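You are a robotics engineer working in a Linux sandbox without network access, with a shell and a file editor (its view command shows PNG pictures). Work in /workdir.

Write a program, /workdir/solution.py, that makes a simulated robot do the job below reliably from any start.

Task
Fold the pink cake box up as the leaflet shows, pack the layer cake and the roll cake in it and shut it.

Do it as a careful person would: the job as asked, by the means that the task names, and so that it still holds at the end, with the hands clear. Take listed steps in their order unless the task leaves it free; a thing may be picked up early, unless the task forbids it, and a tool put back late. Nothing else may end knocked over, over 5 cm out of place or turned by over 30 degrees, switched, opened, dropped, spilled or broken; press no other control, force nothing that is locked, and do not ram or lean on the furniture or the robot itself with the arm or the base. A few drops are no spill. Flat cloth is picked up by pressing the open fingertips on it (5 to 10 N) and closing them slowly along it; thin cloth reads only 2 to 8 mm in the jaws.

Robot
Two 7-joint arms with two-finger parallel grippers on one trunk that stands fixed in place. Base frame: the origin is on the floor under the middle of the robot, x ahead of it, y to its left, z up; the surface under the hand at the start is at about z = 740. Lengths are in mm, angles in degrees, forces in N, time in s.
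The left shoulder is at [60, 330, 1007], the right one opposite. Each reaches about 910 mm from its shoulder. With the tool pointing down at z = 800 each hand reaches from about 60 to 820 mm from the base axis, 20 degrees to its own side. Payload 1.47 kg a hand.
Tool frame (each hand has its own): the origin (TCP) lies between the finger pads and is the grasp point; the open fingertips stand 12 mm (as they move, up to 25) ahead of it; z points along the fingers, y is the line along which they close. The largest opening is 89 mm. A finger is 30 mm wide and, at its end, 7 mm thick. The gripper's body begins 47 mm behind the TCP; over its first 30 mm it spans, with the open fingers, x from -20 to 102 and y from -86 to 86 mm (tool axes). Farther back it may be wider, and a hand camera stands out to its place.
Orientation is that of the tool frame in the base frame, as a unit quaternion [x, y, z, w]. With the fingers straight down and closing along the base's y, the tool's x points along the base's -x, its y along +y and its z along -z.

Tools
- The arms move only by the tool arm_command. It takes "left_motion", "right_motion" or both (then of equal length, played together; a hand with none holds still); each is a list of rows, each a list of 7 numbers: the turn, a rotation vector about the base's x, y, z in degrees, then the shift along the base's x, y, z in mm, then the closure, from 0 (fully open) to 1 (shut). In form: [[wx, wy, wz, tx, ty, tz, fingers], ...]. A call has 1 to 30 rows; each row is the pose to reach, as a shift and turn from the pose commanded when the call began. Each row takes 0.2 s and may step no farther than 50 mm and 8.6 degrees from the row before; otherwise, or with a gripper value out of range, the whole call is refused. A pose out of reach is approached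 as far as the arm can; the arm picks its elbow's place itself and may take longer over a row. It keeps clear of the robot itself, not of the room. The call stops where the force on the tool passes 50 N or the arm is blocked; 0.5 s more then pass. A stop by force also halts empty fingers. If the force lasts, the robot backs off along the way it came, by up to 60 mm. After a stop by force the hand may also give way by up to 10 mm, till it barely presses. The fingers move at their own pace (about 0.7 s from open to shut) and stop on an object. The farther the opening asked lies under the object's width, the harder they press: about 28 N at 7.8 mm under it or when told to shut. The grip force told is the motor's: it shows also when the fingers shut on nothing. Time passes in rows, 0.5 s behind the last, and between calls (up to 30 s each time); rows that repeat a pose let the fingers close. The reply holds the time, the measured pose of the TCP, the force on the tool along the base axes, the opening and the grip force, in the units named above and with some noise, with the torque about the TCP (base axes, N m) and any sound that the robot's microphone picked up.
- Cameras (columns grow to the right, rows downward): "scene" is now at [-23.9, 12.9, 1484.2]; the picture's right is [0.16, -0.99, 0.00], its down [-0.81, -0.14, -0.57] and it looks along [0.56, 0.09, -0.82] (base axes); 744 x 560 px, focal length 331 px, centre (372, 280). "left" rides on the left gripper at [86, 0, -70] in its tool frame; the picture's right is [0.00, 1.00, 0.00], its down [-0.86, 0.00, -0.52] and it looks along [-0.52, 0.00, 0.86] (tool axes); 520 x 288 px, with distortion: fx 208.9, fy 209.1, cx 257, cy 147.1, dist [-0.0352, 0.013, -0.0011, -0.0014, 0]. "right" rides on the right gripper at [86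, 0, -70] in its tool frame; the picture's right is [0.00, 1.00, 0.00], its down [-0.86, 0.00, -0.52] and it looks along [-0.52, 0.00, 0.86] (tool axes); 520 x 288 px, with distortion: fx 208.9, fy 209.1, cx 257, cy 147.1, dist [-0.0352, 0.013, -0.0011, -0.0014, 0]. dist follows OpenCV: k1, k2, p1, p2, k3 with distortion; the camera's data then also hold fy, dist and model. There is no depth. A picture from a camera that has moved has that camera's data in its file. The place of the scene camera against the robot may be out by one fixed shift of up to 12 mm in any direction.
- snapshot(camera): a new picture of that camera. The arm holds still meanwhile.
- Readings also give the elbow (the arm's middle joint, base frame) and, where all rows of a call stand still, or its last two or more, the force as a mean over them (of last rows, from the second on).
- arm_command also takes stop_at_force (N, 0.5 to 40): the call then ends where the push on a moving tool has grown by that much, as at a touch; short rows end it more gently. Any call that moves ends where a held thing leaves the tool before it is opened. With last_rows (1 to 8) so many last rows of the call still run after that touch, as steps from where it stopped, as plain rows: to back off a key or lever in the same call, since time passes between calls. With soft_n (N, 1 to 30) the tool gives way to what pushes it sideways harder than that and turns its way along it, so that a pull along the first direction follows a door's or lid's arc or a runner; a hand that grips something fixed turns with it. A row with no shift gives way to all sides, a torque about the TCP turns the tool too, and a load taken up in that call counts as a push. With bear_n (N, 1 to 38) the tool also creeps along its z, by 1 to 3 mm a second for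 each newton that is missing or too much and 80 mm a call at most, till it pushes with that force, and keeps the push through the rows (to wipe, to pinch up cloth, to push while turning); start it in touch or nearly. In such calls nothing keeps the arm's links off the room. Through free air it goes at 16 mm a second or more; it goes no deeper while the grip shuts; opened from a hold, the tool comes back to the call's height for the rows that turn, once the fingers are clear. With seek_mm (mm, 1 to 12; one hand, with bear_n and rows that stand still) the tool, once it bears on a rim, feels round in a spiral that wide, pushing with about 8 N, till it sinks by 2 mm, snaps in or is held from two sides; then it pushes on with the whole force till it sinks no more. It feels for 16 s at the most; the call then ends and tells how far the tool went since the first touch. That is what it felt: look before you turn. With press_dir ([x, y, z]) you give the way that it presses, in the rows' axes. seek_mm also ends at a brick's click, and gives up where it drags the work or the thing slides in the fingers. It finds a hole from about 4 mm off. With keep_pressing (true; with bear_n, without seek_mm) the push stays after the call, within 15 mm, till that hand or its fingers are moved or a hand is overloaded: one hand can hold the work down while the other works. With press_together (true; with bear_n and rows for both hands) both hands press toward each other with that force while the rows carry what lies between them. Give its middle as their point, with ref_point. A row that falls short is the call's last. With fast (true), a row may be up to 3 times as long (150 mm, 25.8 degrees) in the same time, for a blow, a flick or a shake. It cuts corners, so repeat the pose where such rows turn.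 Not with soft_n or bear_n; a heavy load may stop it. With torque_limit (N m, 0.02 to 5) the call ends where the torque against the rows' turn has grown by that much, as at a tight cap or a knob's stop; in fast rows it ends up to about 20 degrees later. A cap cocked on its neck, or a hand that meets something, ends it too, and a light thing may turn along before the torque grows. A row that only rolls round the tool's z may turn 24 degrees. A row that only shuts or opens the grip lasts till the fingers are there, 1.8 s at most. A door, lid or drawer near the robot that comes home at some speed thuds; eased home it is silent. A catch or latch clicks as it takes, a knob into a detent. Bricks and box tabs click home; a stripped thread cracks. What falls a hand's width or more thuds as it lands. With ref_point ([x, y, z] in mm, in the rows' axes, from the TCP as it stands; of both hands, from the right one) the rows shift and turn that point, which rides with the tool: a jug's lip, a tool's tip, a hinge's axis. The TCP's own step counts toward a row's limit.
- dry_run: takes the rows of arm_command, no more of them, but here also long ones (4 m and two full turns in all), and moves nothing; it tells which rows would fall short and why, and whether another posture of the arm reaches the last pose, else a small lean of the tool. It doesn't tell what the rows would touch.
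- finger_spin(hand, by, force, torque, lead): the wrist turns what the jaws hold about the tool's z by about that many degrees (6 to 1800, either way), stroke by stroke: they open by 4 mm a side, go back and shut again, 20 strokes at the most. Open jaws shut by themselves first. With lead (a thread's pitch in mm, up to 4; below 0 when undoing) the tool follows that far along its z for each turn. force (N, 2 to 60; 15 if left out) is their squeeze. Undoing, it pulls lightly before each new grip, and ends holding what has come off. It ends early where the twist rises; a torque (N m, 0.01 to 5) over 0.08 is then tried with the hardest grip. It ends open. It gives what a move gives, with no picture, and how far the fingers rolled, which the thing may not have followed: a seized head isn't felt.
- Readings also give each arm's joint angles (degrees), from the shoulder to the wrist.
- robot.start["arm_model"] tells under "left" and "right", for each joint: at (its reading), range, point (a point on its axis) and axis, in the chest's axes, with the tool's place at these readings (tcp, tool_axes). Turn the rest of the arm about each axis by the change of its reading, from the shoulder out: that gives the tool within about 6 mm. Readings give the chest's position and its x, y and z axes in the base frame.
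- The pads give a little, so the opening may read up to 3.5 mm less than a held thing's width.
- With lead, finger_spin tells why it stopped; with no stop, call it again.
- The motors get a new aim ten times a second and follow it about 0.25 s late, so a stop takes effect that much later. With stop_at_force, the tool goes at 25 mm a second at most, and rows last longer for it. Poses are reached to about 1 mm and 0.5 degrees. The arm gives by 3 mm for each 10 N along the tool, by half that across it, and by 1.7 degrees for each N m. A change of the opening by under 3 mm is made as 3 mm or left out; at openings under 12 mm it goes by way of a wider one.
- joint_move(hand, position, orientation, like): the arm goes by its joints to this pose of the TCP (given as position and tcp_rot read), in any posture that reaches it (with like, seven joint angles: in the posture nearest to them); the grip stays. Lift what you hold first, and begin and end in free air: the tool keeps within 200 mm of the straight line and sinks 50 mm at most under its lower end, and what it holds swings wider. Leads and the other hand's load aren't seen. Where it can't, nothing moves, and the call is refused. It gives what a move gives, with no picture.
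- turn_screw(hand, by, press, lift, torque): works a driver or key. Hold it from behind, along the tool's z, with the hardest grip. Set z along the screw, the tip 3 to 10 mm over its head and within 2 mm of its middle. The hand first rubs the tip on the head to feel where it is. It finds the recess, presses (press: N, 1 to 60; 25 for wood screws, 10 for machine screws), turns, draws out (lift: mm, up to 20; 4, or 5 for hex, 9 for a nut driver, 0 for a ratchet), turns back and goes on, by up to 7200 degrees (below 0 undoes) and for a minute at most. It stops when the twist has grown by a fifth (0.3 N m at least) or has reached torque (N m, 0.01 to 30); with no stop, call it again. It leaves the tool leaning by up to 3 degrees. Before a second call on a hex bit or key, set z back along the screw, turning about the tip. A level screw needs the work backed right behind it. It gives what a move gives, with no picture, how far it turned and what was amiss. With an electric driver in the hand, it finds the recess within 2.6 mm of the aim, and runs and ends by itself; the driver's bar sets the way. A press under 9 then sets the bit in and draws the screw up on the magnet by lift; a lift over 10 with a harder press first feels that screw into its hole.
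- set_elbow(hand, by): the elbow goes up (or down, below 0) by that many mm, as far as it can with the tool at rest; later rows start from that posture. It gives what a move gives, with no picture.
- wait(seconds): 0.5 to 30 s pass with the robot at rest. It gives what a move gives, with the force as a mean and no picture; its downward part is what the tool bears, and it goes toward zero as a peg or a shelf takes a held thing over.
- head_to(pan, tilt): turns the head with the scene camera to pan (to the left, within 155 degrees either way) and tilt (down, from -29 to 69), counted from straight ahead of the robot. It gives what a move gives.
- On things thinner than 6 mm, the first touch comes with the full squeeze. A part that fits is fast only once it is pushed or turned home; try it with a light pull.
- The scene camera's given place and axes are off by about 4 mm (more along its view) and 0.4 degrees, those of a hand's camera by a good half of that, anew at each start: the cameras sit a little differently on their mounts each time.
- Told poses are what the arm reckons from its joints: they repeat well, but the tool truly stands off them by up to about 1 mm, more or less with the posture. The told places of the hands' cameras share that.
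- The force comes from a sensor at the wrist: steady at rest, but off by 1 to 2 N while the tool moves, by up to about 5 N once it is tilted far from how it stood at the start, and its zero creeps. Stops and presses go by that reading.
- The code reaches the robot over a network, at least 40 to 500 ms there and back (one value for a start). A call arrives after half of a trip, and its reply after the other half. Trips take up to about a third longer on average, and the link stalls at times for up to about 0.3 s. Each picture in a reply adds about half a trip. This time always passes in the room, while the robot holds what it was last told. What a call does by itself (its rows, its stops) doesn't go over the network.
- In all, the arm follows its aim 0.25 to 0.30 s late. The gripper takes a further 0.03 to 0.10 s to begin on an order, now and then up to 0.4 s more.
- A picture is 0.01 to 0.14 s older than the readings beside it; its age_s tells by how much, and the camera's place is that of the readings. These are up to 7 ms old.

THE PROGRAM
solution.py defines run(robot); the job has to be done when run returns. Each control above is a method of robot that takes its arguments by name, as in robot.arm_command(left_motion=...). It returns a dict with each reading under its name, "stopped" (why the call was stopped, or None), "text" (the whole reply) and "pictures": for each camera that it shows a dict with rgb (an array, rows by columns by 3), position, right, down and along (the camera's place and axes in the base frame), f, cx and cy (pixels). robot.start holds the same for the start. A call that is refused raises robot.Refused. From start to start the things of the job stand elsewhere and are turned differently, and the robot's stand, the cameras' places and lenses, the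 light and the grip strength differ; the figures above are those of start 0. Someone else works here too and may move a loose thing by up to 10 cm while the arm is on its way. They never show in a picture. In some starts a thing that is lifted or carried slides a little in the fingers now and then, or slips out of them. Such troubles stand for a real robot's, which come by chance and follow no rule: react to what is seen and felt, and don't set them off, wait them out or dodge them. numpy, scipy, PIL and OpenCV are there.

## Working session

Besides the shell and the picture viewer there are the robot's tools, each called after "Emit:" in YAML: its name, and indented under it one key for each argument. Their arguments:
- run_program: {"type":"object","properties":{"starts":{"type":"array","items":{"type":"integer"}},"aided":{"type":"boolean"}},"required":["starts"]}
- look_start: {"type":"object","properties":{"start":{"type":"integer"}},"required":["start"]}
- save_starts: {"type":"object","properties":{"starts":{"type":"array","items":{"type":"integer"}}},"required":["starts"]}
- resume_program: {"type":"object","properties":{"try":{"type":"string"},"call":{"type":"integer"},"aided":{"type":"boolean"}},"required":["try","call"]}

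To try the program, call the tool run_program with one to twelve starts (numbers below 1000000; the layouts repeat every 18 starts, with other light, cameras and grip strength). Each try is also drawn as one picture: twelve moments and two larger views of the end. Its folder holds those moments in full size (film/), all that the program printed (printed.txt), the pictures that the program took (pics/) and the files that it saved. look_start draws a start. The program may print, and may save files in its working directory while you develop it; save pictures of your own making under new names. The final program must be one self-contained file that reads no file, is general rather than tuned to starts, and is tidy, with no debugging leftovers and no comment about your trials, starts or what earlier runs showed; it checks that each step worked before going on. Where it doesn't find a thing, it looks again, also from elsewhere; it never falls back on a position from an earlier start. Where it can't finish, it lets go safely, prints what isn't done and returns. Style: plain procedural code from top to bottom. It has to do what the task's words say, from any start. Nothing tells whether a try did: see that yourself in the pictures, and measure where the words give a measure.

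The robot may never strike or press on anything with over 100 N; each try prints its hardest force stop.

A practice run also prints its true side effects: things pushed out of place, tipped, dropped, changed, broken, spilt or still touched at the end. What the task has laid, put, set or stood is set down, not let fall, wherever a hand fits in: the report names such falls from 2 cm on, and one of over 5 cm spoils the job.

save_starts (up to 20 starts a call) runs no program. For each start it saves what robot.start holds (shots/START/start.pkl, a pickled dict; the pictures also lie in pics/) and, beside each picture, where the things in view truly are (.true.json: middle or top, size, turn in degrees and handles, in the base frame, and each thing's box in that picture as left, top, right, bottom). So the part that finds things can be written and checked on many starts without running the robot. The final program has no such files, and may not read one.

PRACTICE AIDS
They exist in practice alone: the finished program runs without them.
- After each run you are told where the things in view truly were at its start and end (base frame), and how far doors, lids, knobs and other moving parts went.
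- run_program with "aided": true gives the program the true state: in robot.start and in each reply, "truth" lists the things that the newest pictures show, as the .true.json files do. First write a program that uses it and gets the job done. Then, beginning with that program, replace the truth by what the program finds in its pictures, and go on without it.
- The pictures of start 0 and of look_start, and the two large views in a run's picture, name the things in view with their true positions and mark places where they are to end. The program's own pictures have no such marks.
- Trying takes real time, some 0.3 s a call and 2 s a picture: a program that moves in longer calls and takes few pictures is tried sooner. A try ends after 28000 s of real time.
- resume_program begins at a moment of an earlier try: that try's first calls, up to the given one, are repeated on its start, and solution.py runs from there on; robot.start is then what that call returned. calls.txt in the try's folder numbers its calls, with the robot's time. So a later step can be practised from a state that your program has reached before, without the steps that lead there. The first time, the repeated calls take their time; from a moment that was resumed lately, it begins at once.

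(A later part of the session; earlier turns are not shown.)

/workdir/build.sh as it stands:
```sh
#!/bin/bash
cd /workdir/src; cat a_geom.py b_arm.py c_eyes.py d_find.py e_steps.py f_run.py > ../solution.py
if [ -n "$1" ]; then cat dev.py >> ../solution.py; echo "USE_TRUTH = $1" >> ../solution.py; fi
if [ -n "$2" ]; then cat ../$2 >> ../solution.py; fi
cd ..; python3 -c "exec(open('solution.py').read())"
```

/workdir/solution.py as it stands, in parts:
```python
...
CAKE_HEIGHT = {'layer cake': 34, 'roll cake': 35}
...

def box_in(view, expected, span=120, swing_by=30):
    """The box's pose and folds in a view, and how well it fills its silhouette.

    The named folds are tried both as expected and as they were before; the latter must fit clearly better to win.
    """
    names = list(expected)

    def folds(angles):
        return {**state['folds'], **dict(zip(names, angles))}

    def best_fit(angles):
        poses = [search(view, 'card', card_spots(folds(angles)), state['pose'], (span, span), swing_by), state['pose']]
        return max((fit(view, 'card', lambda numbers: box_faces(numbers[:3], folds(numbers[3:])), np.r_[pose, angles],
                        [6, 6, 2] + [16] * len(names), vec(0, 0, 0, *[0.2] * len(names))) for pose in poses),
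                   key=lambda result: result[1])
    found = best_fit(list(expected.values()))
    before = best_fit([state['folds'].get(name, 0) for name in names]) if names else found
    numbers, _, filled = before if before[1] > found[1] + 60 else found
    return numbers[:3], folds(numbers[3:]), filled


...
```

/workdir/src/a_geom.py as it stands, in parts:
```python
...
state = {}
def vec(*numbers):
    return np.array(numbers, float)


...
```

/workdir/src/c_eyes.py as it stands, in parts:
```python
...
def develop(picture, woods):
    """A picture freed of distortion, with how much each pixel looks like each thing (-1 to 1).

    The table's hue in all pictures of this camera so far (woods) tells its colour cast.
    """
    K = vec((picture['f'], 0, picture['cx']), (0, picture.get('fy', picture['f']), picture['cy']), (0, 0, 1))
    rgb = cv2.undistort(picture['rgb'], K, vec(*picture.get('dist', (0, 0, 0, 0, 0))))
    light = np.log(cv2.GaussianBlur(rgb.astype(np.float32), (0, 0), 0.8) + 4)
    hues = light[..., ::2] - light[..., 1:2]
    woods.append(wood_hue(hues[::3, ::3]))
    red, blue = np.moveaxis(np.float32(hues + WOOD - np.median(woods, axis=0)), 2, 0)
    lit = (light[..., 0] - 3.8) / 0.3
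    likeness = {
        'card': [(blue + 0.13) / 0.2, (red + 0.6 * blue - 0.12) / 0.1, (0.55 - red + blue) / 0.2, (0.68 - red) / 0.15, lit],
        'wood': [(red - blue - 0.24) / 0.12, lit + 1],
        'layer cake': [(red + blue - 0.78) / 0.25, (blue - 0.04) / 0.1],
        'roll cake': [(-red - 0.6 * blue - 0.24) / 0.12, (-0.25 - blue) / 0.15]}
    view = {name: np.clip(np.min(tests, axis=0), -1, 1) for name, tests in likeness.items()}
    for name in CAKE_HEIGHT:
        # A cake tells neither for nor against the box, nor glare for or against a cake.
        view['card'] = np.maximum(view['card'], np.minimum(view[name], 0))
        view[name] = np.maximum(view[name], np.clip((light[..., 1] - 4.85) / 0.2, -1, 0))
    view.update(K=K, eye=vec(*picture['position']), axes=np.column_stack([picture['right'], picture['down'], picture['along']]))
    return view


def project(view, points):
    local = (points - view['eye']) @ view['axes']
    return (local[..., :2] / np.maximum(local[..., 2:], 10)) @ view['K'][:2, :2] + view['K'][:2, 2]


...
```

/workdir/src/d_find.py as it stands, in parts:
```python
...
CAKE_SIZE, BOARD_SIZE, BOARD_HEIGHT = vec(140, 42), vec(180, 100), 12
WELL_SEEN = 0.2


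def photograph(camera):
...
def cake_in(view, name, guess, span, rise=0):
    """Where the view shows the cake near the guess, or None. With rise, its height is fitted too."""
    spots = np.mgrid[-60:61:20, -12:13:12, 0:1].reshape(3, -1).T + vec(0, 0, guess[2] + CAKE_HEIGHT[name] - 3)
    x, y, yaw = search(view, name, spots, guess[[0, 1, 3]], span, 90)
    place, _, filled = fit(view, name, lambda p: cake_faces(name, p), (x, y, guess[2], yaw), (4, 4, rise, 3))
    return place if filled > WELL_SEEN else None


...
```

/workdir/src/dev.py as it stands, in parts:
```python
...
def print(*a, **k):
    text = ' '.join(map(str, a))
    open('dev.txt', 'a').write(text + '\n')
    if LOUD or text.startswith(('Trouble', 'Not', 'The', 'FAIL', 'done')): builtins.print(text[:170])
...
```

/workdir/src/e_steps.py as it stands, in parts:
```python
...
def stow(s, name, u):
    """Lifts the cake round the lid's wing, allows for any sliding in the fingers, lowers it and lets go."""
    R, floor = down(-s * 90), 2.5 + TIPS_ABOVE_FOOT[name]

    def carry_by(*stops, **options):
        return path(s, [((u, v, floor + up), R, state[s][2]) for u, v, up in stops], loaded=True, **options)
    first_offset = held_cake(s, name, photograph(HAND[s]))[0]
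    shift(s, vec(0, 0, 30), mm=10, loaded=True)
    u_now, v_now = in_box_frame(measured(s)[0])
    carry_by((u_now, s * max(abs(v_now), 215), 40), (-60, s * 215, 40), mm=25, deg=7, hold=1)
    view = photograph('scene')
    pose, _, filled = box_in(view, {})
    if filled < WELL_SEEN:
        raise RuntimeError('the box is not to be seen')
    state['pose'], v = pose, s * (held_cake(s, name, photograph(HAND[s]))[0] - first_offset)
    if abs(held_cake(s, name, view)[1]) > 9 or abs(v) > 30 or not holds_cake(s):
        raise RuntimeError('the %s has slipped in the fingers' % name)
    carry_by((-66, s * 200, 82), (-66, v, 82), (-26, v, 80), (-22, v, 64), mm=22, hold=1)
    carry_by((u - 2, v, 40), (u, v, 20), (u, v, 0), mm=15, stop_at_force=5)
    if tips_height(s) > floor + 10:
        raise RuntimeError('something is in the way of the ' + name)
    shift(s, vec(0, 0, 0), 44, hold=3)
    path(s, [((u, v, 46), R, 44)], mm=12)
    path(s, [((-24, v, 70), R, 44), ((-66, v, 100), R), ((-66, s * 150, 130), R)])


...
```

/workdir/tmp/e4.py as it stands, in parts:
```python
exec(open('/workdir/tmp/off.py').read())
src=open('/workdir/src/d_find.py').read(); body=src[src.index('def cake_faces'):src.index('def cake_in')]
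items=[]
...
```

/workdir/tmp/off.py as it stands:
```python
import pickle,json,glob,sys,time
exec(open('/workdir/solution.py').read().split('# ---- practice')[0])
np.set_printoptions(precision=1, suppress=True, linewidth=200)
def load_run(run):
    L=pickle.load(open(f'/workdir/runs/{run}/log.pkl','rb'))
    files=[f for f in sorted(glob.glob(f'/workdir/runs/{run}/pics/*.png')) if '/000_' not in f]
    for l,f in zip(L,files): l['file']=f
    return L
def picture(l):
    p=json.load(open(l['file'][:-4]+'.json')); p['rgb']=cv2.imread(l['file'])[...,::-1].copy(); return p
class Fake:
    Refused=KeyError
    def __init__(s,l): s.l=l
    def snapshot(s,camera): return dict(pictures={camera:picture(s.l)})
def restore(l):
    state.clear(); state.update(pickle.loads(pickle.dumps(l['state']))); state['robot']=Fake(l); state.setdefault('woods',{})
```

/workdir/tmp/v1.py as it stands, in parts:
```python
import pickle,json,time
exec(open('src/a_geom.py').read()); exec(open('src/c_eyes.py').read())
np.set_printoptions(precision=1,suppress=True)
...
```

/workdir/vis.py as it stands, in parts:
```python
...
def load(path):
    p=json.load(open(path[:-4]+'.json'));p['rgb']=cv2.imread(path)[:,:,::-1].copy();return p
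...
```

View /workdir/tmp/m.png

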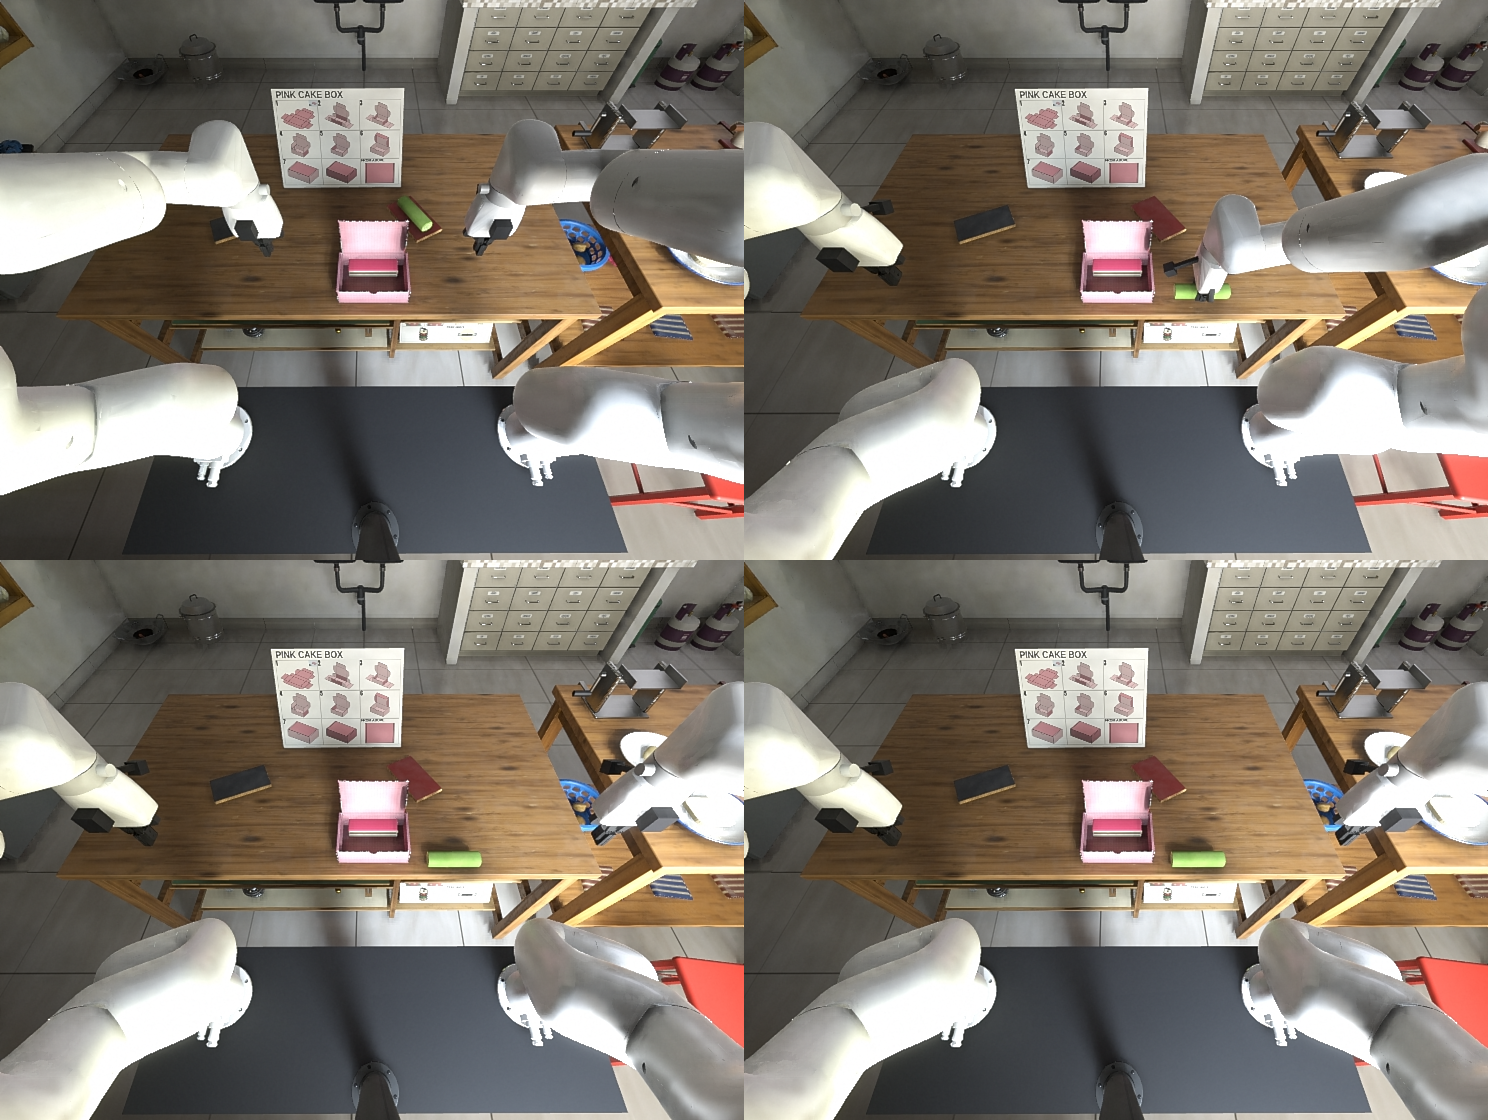

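```bash
cd /workdir; cat > tmp/nb2.py <<'EOF'
exec(open('/workdir/tmp/off.py').read())
L=load_run('142_start232')
rows=[]
for key in ('289_','292_','308_'):
    l=[l for l in L if key in l['file']][0]
    restore(l); view=photograph('scene'); rgb=picture(l)['rgb']
    c=np.uint8((view['card']+1)*127)
    a=cv2.resize(rgb[200:320,310:440,::-1],None,fx=4,fy=4,interpolation=cv2.INTER_NEAREST)
    b=cv2.resize(cv2.cvtColor(c[200:320,310:440],cv2.COLOR_GRAY2BGR),None,fx=4,fy=4,interpolation=cv2.INTER_NEAREST)
    rows.append(np.vstack([a,b]))
    print(key,'wood',np.median(state['woods']['scene'],0).round(3).tolist())
    for name,(y,x) in dict(lid=(238,370),front=(297,370),floor=(283,370),side=(275,343),arm=(230,100),leaf=(100,390)).items():
        print('  ',name,rgb[y-1:y+2,x-1:x+2].reshape(-1,3).mean(0), view['card'][y,x])
cv2.imwrite('tmp/m.png',np.hstack(rows))
EOF
python3 tmp/nb2.py
```

```text
289_ wood [0.24699999392032623, -0.3569999933242798]
   lid [254.4 235.7 248.3] -0.032532886
   front [254.3 213.4 231.8] 1.0
   floor [93.8 61.3 61.1] 0.61004406
   side [94.6 66.8 74.9] 1.0
   arm [254.7 254.8 254.7] -1.0
   leaf [207.1 205.7 196. ] -1.0
292_ wood [0.24699999392032623, -0.3569999933242798]
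   lid [254.8 254.7 254.8] -1.0
   front [254.9 246.9 254.8] -0.6002559
   floor [108.1  69.9  70.4] 0.62932885
   side [112.9  79.3  88.4] 1.0
   arm [254.8 254.4 254.1] -1.0
   leaf [246.8 246.6 239.3] -1.0
308_ wood [0.24699999392032623, -0.3569999933242798]
   lid [254.9 255.  254.9] -1.0
   front [254.8 240.4 254. ] -0.21180607
   floor [106.8  69.6  69.4] 0.6177435
   side [107.6  76.3  85.6] 1.0
   arm [254.9 254.9 252.2] -1.0
   leaf [238.  237.1 228. ] -1.0
```

View /workdir/tmp/m.png

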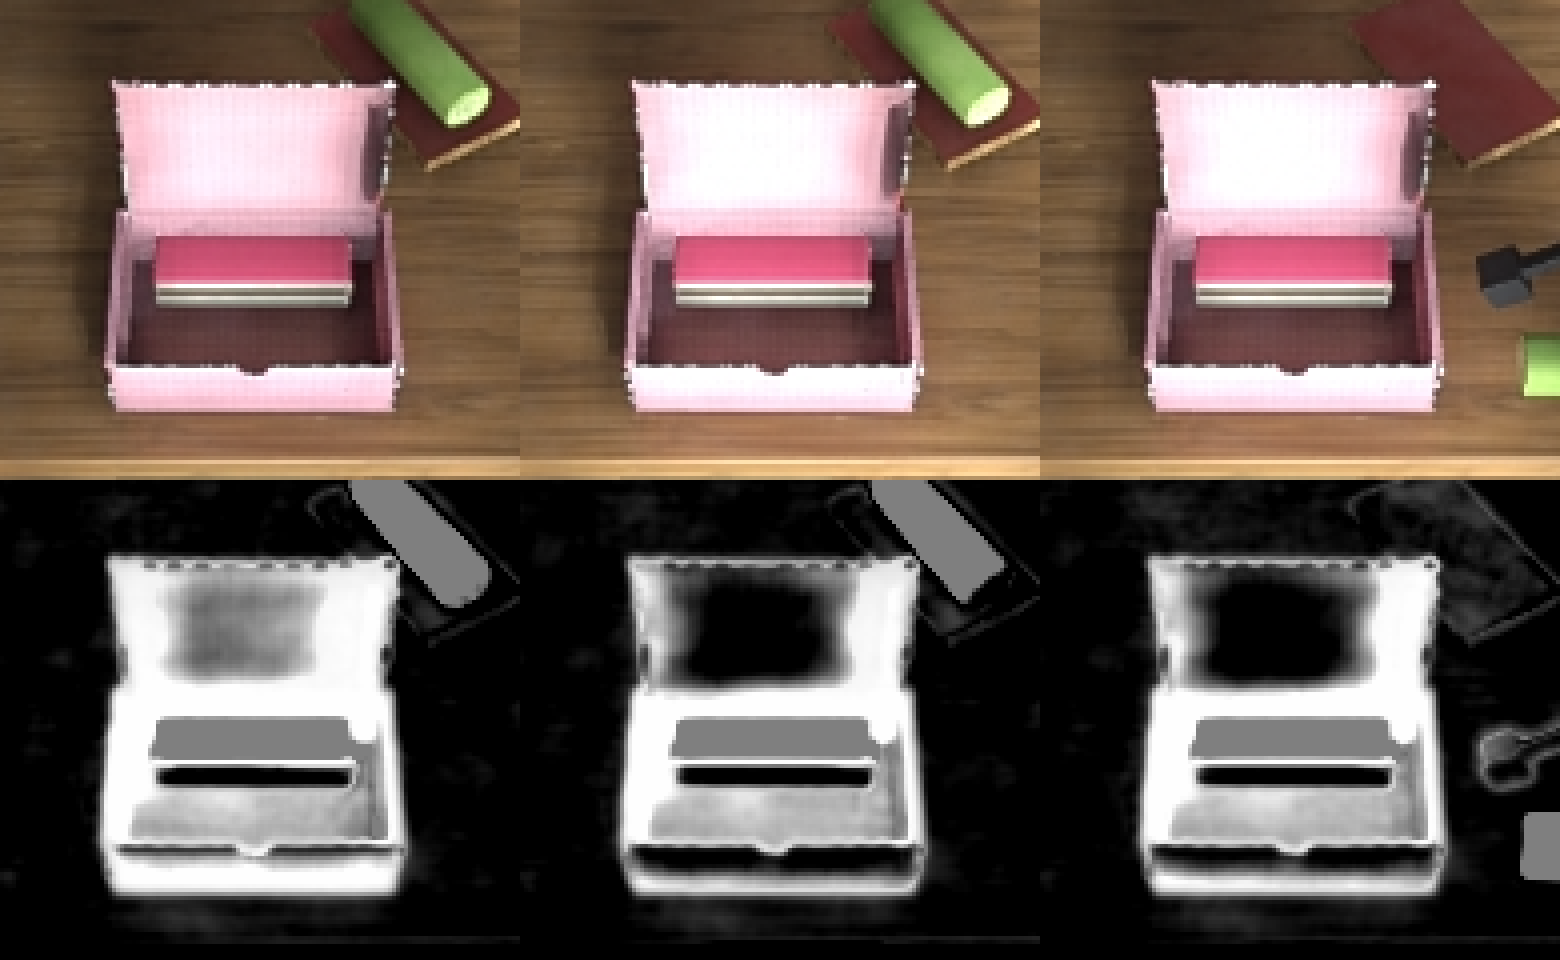

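```bash
cd /workdir; python3 - <<'EOF'
p='src/c_eyes.py'; s=open(p).read()
old="""    for name in CAKE_HEIGHT:
        # A cake tells neither for nor against the box, nor glare for or against a cake.
"""
new="""    # Burnt-out white and the cakes tell neither for nor against the box, nor glare for or against a cake.
    view['card'] = np.maximum(view['card'], np.clip((light[..., ::2].min(2) - 5.52) / 0.05, -1, 0))
    for name in CAKE_HEIGHT:
"""
assert old in s
open(p,'w').write(s.replace(old,new))
EOF
cp solution.py tmp/sol_old.py; ./build.sh; nproc; ls -d runs/*/log.pkl | awk -F/ '{print substr($2,1,3)}' | sort | uniq -c | awk '$1>=6' | tr '\n' ' '
cat > tmp/evl.py <<'EOF'
import sys
which=sys.argv[1]
src=open('/workdir/tmp/off.py').read().replace('/workdir/solution.py',which)
exec(src)
from multiprocessing import Pool
cv2.setNumThreads(1)
def one(run):
    out=[]
    try: L=load_run(run)
    except Exception as e: return out
    for l in L:
        if l['camera']=='scene' and 'file' in l and 'pose' in l['true'] and l['camera'] in l['file'] and l is not L[-3] and ('expected' in l or l['task'].startswith('pack')):
            restore(l)
            view=photograph('scene')
            ex=l.get('expected',{})
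            pose,folds,filled=box_in(view,ex,*((280,90) if l['task'].startswith('find') else ()))
            out.append((run,l['file'][-13:-4],l['task'],pose-l['true']['pose'],filled,{k:(folds[k],l['true']['folds'].get(k)) for k in ex}))
    return out
runs=sorted(r.split('/')[3] for pat in sys.argv[3:] for r in glob.glob(f'/workdir/runs/{pat}_*/log.pkl'))
with Pool() as P: R=sum(P.map(one,runs),[])
pickle.dump(R,open(sys.argv[2],'wb'))
R.sort(key=lambda r:r[4])
for r in R[:14]: print(r[0],r[1],r[2][:20],r[3],'%.2f'%r[4])
print(len(R),'pose err pct',np.percentile([np.hypot(*r[3][:2]) for r in R],[50,90,99,100]))
EOF
time python3 tmp/evl.py /workdir/tmp/sol_old.py tmp/old.pkl 135 142; time python3 tmp/evl.py /workdir/solution.py tmp/new.pkl 135 142
```

```text
2
      6 076      12 083       8 099      12 102       7 106      12 121      12 135      12 142 135_start206 289_scene pack the roll cake [-3.3  0.1  0.6] 0.09
142_start232 320_scene pack the roll cake [-3.1 -1.4 -0.4] 0.09
142_start232 321_scene pack the roll cake [-3.6 -0.6 -0.2] 0.10
142_start232 292_scene pack the roll cake [-3.1 -1.4 -0.4] 0.10
142_start232 308_scene pack the roll cake [-3.1 -1.  -0.6] 0.13
142_start232 250_scene pack the layer cake [-3.  -0.7 -0.6] 0.15
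135_start206 242_scene pack the layer cake [-2.9 -0.4 -0.1] 0.16
135_start206 308_scene pack the roll cake [-3.2  0.1  0.6] 0.22
142_start217 305_scene pack the roll cake [-0.8  0.1  0.6] 0.24
142_start217 306_scene pack the roll cake [-0.8  0.1  0.6] 0.24
135_start213 310_scene pack the roll cake [-2.5 -1.1 -0.3] 0.27
135_start213 309_scene pack the roll cake [-2.5 -1.1 -0.3] 0.27
135_start198 309_scene pack the roll cake [-2.2  0.  -0.2] 0.27
135_start209 317_scene pack the roll cake [-2.1 -0.2  0.5] 0.27
675 pose err pct [ 2.5  5.2 10.2 15.5]
Still running in the background as job /tmp/bash_jobs.1000/fac10e7bd645 (pid 18780).
real	5m58.511s
user	11m34.458s
sys	0m4.256s
```

```bash
cd /workdir; tail -15 /tmp/bash_jobs.1000/fac10e7bd645/stdout; python3 - <<'EOF'
import pickle,numpy as np
np.set_printoptions(precision=1,suppress=True)
O=pickle.load(open('tmp/old.pkl','rb')); N=pickle.load(open('tmp/new.pkl','rb'))
for o,n in zip(O,N):
    d=max([abs(o[5][k][0]-n[5][k][0]) for k in o[5]]+[0])
    if d>6 or np.abs(o[3]-n[3]).max()>2: print(o[0],o[1],o[2][:18],o[3],n[3],{k:(round(o[5][k][0]),round(n[5][k][0]),o[5][k][1]) for k in o[5] if abs(o[5][k][0]-n[5][k][0])>3})
EOF
```

```text
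135_start206 289_scene pack the roll cake [-3.3  0.1  0.6] 0.09
135_start206 242_scene pack the layer cake [-2.9 -0.4 -0.1] 0.16
135_start206 308_scene pack the roll cake [-3.2  0.1  0.6] 0.22
142_start217 305_scene pack the roll cake [-0.8  0.1  0.6] 0.24
142_start217 306_scene pack the roll cake [-0.8  0.1  0.6] 0.24
135_start213 310_scene pack the roll cake [-2.5 -1.1 -0.3] 0.27
135_start213 309_scene pack the roll cake [-2.5 -1.1 -0.3] 0.27
135_start198 309_scene pack the roll cake [-2.2  0.  -0.2] 0.27
135_start209 317_scene pack the roll cake [-2.1 -0.2  0.5] 0.27
135_start209 316_scene pack the roll cake [-2.1 -0.4  0.5] 0.27
135_start198 310_scene pack the roll cake [-1.6  0.  -0.1] 0.27
135_start204 317_scene pack the roll cake [-2.  -0.8 -0.8] 0.28
135_start204 316_scene pack the roll cake [-2.  -0.8 -0.8] 0.28
142_start232 320_scene pack the roll cake [-3.1 -1.4 -0.4] 0.30
675 pose err pct [ 2.5  5.2 10.2 15.5]
142_start232 096_scene raise the back wal [-0.4  0.2 -0.5] [-0.2  1.3 -0.6] {'back': (71, 81, None), 'lid': (23, 5, None)}
```

```bash
cd /workdir; cat > tmp/nb2.py <<'EOF'
exec(open('/workdir/tmp/off.py').read())
rows=[]
for run,key in (('135_start206','289_'),('135_start206','308_'),('142_start217','305_')):
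    L=load_run(run)
    l=[l for l in L if key in l['file']][0]
    restore(l); view=photograph('scene'); rgb=picture(l)['rgb']
    x,y=project(view,vec(*state['pose'][:2],800)).astype(int)
    c=np.uint8((view['card']+1)*127)
    sl=np.s_[y-65:y+55,x-65:x+65]
    a=cv2.resize(rgb[sl][...,::-1],None,fx=4,fy=4,interpolation=cv2.INTER_NEAREST)
    b=cv2.resize(cv2.cvtColor(c[sl],cv2.COLOR_GRAY2BGR),None,fx=4,fy=4,interpolation=cv2.INTER_NEAREST)
    rows.append(np.vstack([a,b]))
    print(key,'wood',np.median(state['woods']['scene'],0).round(3).tolist())
    for dy in range(-40,40,8): print('  ',dy,rgb[y+dy-1:y+dy+2,x-1:x+2].reshape(-1,3).mean(0), view['card'][y+dy,x])
cv2.imwrite('tmp/m.png',np.hstack(rows))
EOF
python3 tmp/nb2.py
```

```text
289_ wood [0.3330000042915344, -0.3869999945163727]
   -40 [253.8 224.4 220.2] -0.70519114
   -32 [253.2 231.8 226.6] -1.0
   -24 [254.7 232.8 228.8] -0.9760108
   -16 [236.6 171.2 168.4] 0.7085485
   -8 [177.9  62.1  76.8] 0.0
   0 [152.   74.3  76.9] -0.034343824
   8 [64.2 33.7 33.8] 0.21258987
   16 [73.8 36.9 37.3] 0.1429192
   24 [253.7 194.3 192.3] 0.73856777
   32 [91.8 55.7 37.9] -1.0
308_ wood [0.3330000042915344, -0.3869999945163727]
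   -40 [253.8 210.9 207.7] -0.06378576
   -32 [253.7 218.8 214.6] -0.4195845
   -24 [254.8 222.7 218.6] -0.5326292
   -16 [225.6 159.2 157.4] 0.73174185
   -8 [170.   58.4  72.3] 0.0
   0 [151.   74.2  77.4] 0.012676492
   8 [60.8 32.  32.3] 0.31917548
   16 [70.  36.3 36.1] 0.22156931
   24 [253.4 191.4 189.2] 0.73461956
   32 [90.1 54.4 37.4] -0.9917015
305_ wood [0.28999999165534973, -0.39800000190734863]
   -40 [194.2 137.3 125.9] 0.42496896
   -32 [197.6 141.6 129.8] 0.42547202
   -24 [194.9 137.6 127.2] 0.4530666
   -16 [154.8 108.2 101.2] 0.50702786
   -8 [101.9  36.1  42.7] 0.0
   0 [93.7 51.2 52.1] 0.069392994
   8 [50.6 49.8 28.2] 0.0
   16 [57.4 64.7 28.6] 0.0
   24 [190.7 138.7 131.6] 0.5705211
   32 [116.2  78.8  70. ] 0.3390262
```

View /workdir/tmp/m.png

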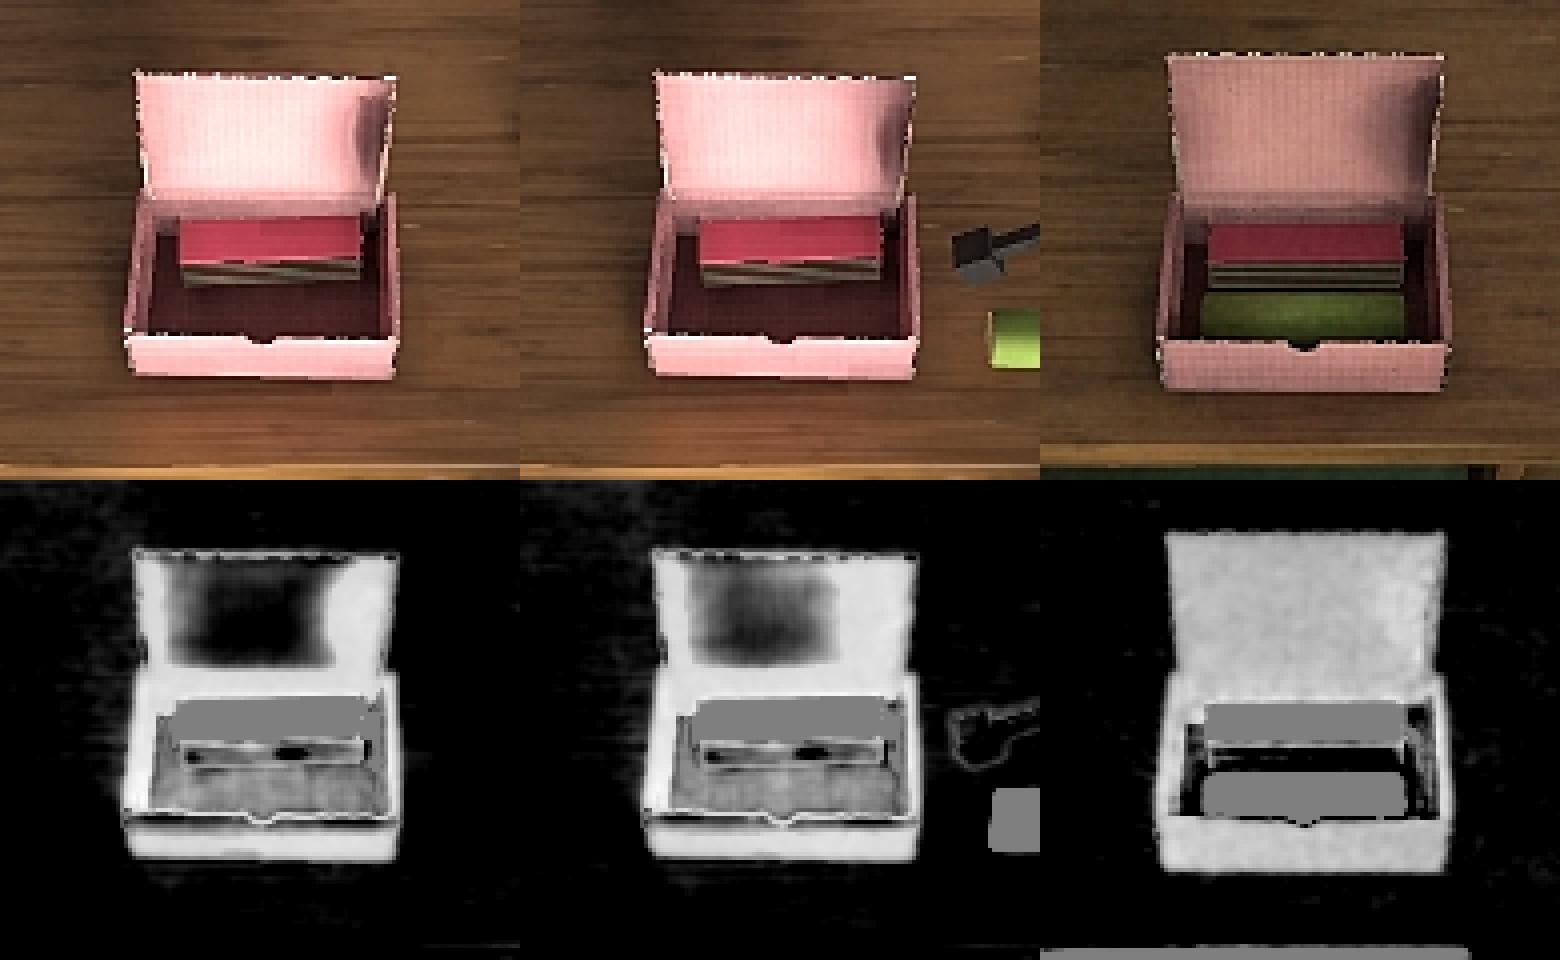

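```bash
cd /workdir; python3 - <<'EOF'
p='src/c_eyes.py'; s=open(p).read()
old="""    # Burnt-out white and the cakes tell neither for nor against the box, nor glare for or against a cake.
    view['card'] = np.maximum(view['card'], np.clip((light[..., ::2].min(2) - 5.52) / 0.05, -1, 0))
    for name in CAKE_HEIGHT:
"""
new="""    for name in CAKE_HEIGHT:
        # A cake tells neither for nor against the box, nor glare for or against a cake.
"""
assert old in s; s=s.replace(old,new)
old="""    likeness = {
        'card': [(blue + 0.13) / 0.2, (red + 0.6 * blue - 0.12) / 0.1, (0.55"""
new="""    # Where the red is burnt out, too little of it doesn't tell against pink.
    pink = np.maximum((red + 0.6 * blue - 0.12) / 0.1, np.minimum((light[..., 0] - 5.53) / 0.05, 0))
    likeness = {
        'card': [(blue + 0.13) / 0.2, pink, (0.55"""
assert old in s; s=s.replace(old,new)
open(p,'w').write(s)
p='src/d_find.py'; s=open(p).read()
s=s.replace("WELL_SEEN = 0.2\n","BOX_SEEN, CAKE_SEEN = 0.08, 0.2\n").replace("return place if filled > WELL_SEEN","return place if filled > CAKE_SEEN").replace("WELL_SEEN","BOX_SEEN")
open(p,'w').write(s)
for p in ('src/e_steps.py','src/f_run.py'):
    s=open(p).read(); open(p,'w').write(s.replace("WELL_SEEN","BOX_SEEN"))
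EOF
./build.sh; cp solution.py tmp/sol_new.py; grep -n "_SEEN" solution.py;  python3 tmp/evl.py /workdir/tmp/sol_new.py tmp/new.pkl 135 142;  python3 - <<'EOF'
import pickle,numpy as np
np.set_printoptions(precision=1,suppress=True)
O=pickle.load(open('tmp/old.pkl','rb')); N=pickle.load(open('tmp/new.pkl','rb'))
for o,n in zip(O,N):
    d=max([abs(o[5][k][0]-n[5][k][0]) for k in o[5]]+[0])
    if d>6 or np.abs(o[3]-n[3]).max()>2: print(o[0],o[1],o[2][:18],o[3],n[3],{k:(round(o[5][k][0]),round(n[5][k][0]),o[5][k][1]) for k in o[5] if abs(o[5][k][0]-n[5][k][0])>3})
EOF
```

```text
410:BOX_SEEN, CAKE_SEEN = 0.08, 0.2
457:        if filled > BOX_SEEN:
514:    return place if filled > CAKE_SEEN else None
939:    if filled < BOX_SEEN:
1133:    return filled > BOX_SEEN and folded('lid', 85)
135_start206 289_scene pack the roll cake [-3.3  0.1  0.6] 0.23
142_start217 305_scene pack the roll cake [-0.8  0.1  0.6] 0.24
142_start217 306_scene pack the roll cake [-0.8  0.1  0.6] 0.24
135_start213 310_scene pack the roll cake [-2.5 -1.1 -0.3] 0.27
135_start213 309_scene pack the roll cake [-2.5 -1.1 -0.3] 0.27
135_start198 309_scene pack the roll cake [-2.2  0.  -0.2] 0.27
135_start209 317_scene pack the roll cake [-2.1 -0.2  0.5] 0.27
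135_start209 316_scene pack the roll cake [-2.1 -0.4  0.5] 0.27
135_start198 310_scene pack the roll cake [-1.6  0.  -0.1] 0.27
135_start206 308_scene pack the roll cake [-3.2  0.1  0.6] 0.28
135_start204 317_scene pack the roll cake [-2.  -0.8 -0.8] 0.28
135_start204 316_scene pack the roll cake [-2.  -0.8 -0.8] 0.28
135_start206 242_scene pack the layer cake [-2.9 -0.4 -0.1] 0.29
142_start232 320_scene pack the roll cake [-3.1 -1.4 -0.4] 0.30
675 pose err pct [ 2.5  5.2 10.2 15.5]
142_start232 096_scene raise the back wal [-0.4  0.2 -0.5] [-0.2  1.3 -0.6] {'back': (71, 81, None), 'lid': (23, 5, None)}
```

```bash
cd /workdir; for f in runs/135_*/dev.txt runs/142_*/dev.txt; do echo -n "$(echo $f | cut -d/ -f2) "; grep -E "^      grip|^        F " $f | sed -e 's/ *F /F/' -e 's/ *grip.*shut/ [shut/' -e 's/ at /@/' | tr '\n' ' '; echo; done; grep -n "short\|Trouble" runs/142_*/dev.txt | cut -c1-250
```

```text
135_start198 F6.0@34.3/32.6  [shut 22) F6.2@34.3/32.6 F6.2@34.3/32.6 F1.6@38.1/37.6  [shut 23) F2.0@38.1/37.6 F2.0@38.1/37.6 
135_start200 F6.0@34.3/32.6  [shut 23) F5.8@34.3/32.6 F5.8@34.3/32.6 F1.7@37.9/37.6  [shut 23) F1.7@37.9/37.6 F1.3@37.9/37.6 
135_start201 F6.1@34.4/32.6  [shut 14) F6.0@34.4/32.6 F5.6@34.4/32.6 F1.9@37.6/37.6  [shut 19) F1.8@37.6/37.6 F2.0@37.6/37.6 
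135_start204 F6.0@34.4/32.6  [shut 20) F6.0@34.4/32.6 F5.7@34.4/32.6 F2.0@38.0/37.6  [shut 18) F2.0@38.0/37.6 F1.7@38.0/37.6 
135_start205 F5.4@34.8/32.6  [shut 22) F5.1@34.8/32.6 F5.2@34.8/32.6 F1.8@38.0/37.6  [shut 21) F1.6@38.0/37.6 F2.0@38.0/37.6 
135_start206 F6.2@33.9/32.6  [shut 21) F6.6@33.9/32.6 F6.2@33.9/32.6 F1.6@38.1/37.6  [shut 18) F1.6@38.1/37.6 F1.8@38.1/37.6 
135_start207 F6.1@34.5/32.6  [shut 18) F5.6@34.5/32.6 F5.9@34.5/32.6 F1.9@38.0/37.6  [shut 23) F2.0@38.0/37.6 F1.8@38.0/37.6 
135_start209 F5.7@33.5/32.6  [shut 19) F5.4@33.5/32.6 F5.3@33.5/32.6 F1.8@38.0/37.6  [shut 20) F1.8@38.0/37.6 F1.8@38.0/37.6 
135_start210 F6.1@34.3/32.6  [shut 21) F5.9@34.3/32.6 F5.7@34.3/32.6 F0.6@38.1/37.6 F0.5@38.1/37.6 F0.7@37.7/37.6 F1.0@36.7/36.6 F0.7@37.1/36.6 F1.7@36.0/35.6  [shut 18) F1.7@36.0/35.6 F1.3@35.7/35.6 
135_start211 F6.4@34.4/32.6  [shut 20) F5.9@34.4/32.6 F5.7@34.4/32.6 F1.8@38.0/37.6  [shut 19) F1.8@38.0/37.6 F1.3@38.0/37.6 F2.0@38.0/37.6 F2.1@38.0/37.6  [shut 15) F1.8@38.0/37.6 F1.7@38.0/37.6 
135_start212 F5.9@34.8/32.6  [shut 18) F5.9@34.5/32.6 F5.6@34.5/32.6 F1.6@38.1/37.6  [shut 18) F1.7@38.1/37.6 F1.5@38.1/37.6 
135_start213 F6.6@34.0/32.6  [shut 19) F6.5@34.0/32.6 F6.2@33.7/32.6 F2.0@38.0/37.6  [shut 22) F2.0@38.0/37.6 F1.8@38.0/37.6 
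142_start217 F2.5@32.5/32.6  [shut 18) F2.4@32.5/32.6 F1.3@37.1/37.6  [shut 16) F1.2@37.1/37.6 
142_start220 F5.7@34.5/32.6  [shut 14) F5.6@34.5/32.6 F1.7@38.0/37.6  [shut 14) F1.6@38.0/37.6 
142_start221 F6.3@34.4/32.6  [shut 23) F5.8@34.4/32.6 F0.8@38.0/37.6 F2.1@36.8/37.6  [shut 23) F2.0@36.8/37.6 
142_start226 F6.2@34.4/32.6  [shut 16) F5.7@34.4/32.6 F1.8@37.9/37.6  [shut 20) F1.9@37.9/37.6 F2.1@37.9/37.6 
142_start232 F6.1@34.8/32.6  [shut 21) F5.2@34.3/32.6 F1.7@38.0/37.6  [shut 17) F1.3@38.0/37.6 
142_start233 F6.3@34.3/32.6  [shut 20) F5.4@34.3/32.6 F2.0@38.0/37.6  [shut 20) F1.7@38.0/37.6 
142_start235 F6.2@34.4/32.6  [shut 22) F5.5@34.4/32.6 F0.7@38.1/37.6 F0.9@37.5/37.6 F0.8@37.5/37.6 F1.1@36.7/36.6  [shut 23) F1.2@36.7/36.6 
142_start238 F5.8@34.6/32.6  [shut 23) F5.4@34.6/32.6 F1.9@38.1/37.6  [shut 23) F1.9@38.1/37.6 
142_start239 F6.0@34.6/32.6  [shut 20) F6.1@34.6/32.6 F1.6@38.1/37.6  [shut 23) F1.3@38.1/37.6 
142_start244 F5.7@34.4/32.6  [shut 18) F5.7@34.4/32.6 F1.8@37.9/37.6  [shut 20) F1.6@37.9/37.6 
142_start250 F6.4@34.0/32.6  [shut 23) F6.0@34.0/32.6 F1.9@38.0/37.6  [shut 20) F1.8@37.6/37.6 F1.9@37.6/37.6 F1.8@38.0/37.6  [shut 14) F1.8@38.0/37.6 
142_start251 F5.8@34.5/32.6  [shut 23) F5.8@34.5/32.6 F2.1@38.0/37.6  [shut 23) F1.8@38.0/37.6 
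runs/142_start232/dev.txt:58:Trouble while trying to pack the roll cake: the box is not to be seen
runs/142_start250/dev.txt:63:Trouble while trying to pack the roll cake: the roll cake has slipped in the fingers
```

```bash
cd /workdir
python3 - <<'EOF'
import pickle,glob,numpy as np
np.set_printoptions(precision=0,suppress=True)
n=0
for f in sorted(glob.glob('runs/*/log.pkl')):
    r=f.split('/')[1]
    if r[:3] not in ('076','083','121','135','142'): continue
    L=pickle.load(open(f,'rb')); n+=1
    for name in ('layer cake','roll cake'):
        last=None
        for l in L:
            p=l['true'].get(name)
            if p is None: continue
            if p[2]>756 or p[2]<750: break
            if last is not None and np.linalg.norm(p[:2]-last[:2])>12: print(r,name,l['task'],l['camera'],last,p)
            last=p
    last=None
    for l in L:
        p=l['true'].get('pose')
        if p is None: continue
        if last is not None and np.linalg.norm(p[:2]-last[:2])>15 and not l['task'].startswith(('drag','lift','move')): print(r,'box',l['task'],last,p)
        last=p
print(n)
EOF
```

```text
076_start2 layer cake push the board off the blank scene [604. 328. 753.  33.] [548. 412. 752.  33.]
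076_start2 layer cake push the board back scene [548. 412. 752.  33.] [604. 326. 752.  33.]
076_start4 box push the layer cake back [505.   1.   1.] [522.   0.   3.]
076_start8 box push the layer cake back [431.   3.   0.] [415.   2.  -1.]
076_start8 box push the layer cake back [415.   2.  -1.] [451.   2.   0.]
083_start11 box pack the roll cake [434.  -1.   1.] [436.  52.  11.]
083_start11 box shut the lid [441.  65.  16.] [424.  56.  17.]
083_start13 roll cake push the board off the blank scene [ 637. -284.  752.   15.] [ 644. -314.  752.   14.]
083_start13 roll cake push the board back scene [ 644. -314.  752.   14.] [ 635. -277.  752.   14.]
083_start3 layer cake push the board off the blank scene [676. 382. 752. -82.] [671. 432. 752. -83.]
083_start3 layer cake pack the layer cake scene [671. 432. 752. -83.] [677. 389. 752. -83.]
083_start7 roll cake push the board off the blank scene [ 695. -264.  752. -152.] [ 719. -313.  752. -153.]
083_start7 roll cake push the board back scene [ 719. -313.  752. -153.] [ 695. -266.  752. -153.]
121_start11 box fold the left wall [370.   1.   0.] [372. -41.   6.]
121_start15 box raise the back wall [357.   5.   0.] [331.  -7.  11.]
121_start15 box straighten the front wall [332.  -8.  10.] [358.   5.   0.]
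121_start2 layer cake push the board off the blank scene [604. 328. 753.  33.] [549. 414. 752.  33.]
121_start2 layer cake push the board back scene [549. 414. 752.  33.] [604. 328. 752.  33.]
121_start8 box fold the left wall [401.   1.   0.] [402. -49.   9.]
121_start8 box fold the right wall [402. -52.   9.] [470. -40. -11.]
135_start200 layer cake push the board off the blank scene [604. 328. 753.  33.] [549. 411. 752.  33.]
135_start200 layer cake push the board back scene [549. 411. 752.  33.] [602. 329. 752.  33.]
135_start201 layer cake push the board off the blank scene [676. 382. 752. -82.] [668. 429. 752. -82.]
135_start201 layer cake pack the layer cake scene [668. 429. 752. -82.] [675. 377. 752. -82.]
135_start201 box push the layer cake back [457.   2.   0.] [478.   0.  -2.]
135_start205 roll cake push the board off the blank scene [ 695. -264.  752. -152.] [ 720. -316.  752. -153.]
135_start205 roll cake push the board back scene [ 720. -316.  752. -153.] [ 694. -262.  752. -153.]
135_start210 box push the layer cake back [440.  -5.  -2.] [460.  -5.  -3.]
135_start211 roll cake push the board off the blank scene [ 637. -284.  752.   15.] [ 645. -320.  752.   13.]
135_start211 roll cake push the board back scene [ 645. -320.  752.   13.] [ 638. -288.  752.   14.]
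54
```

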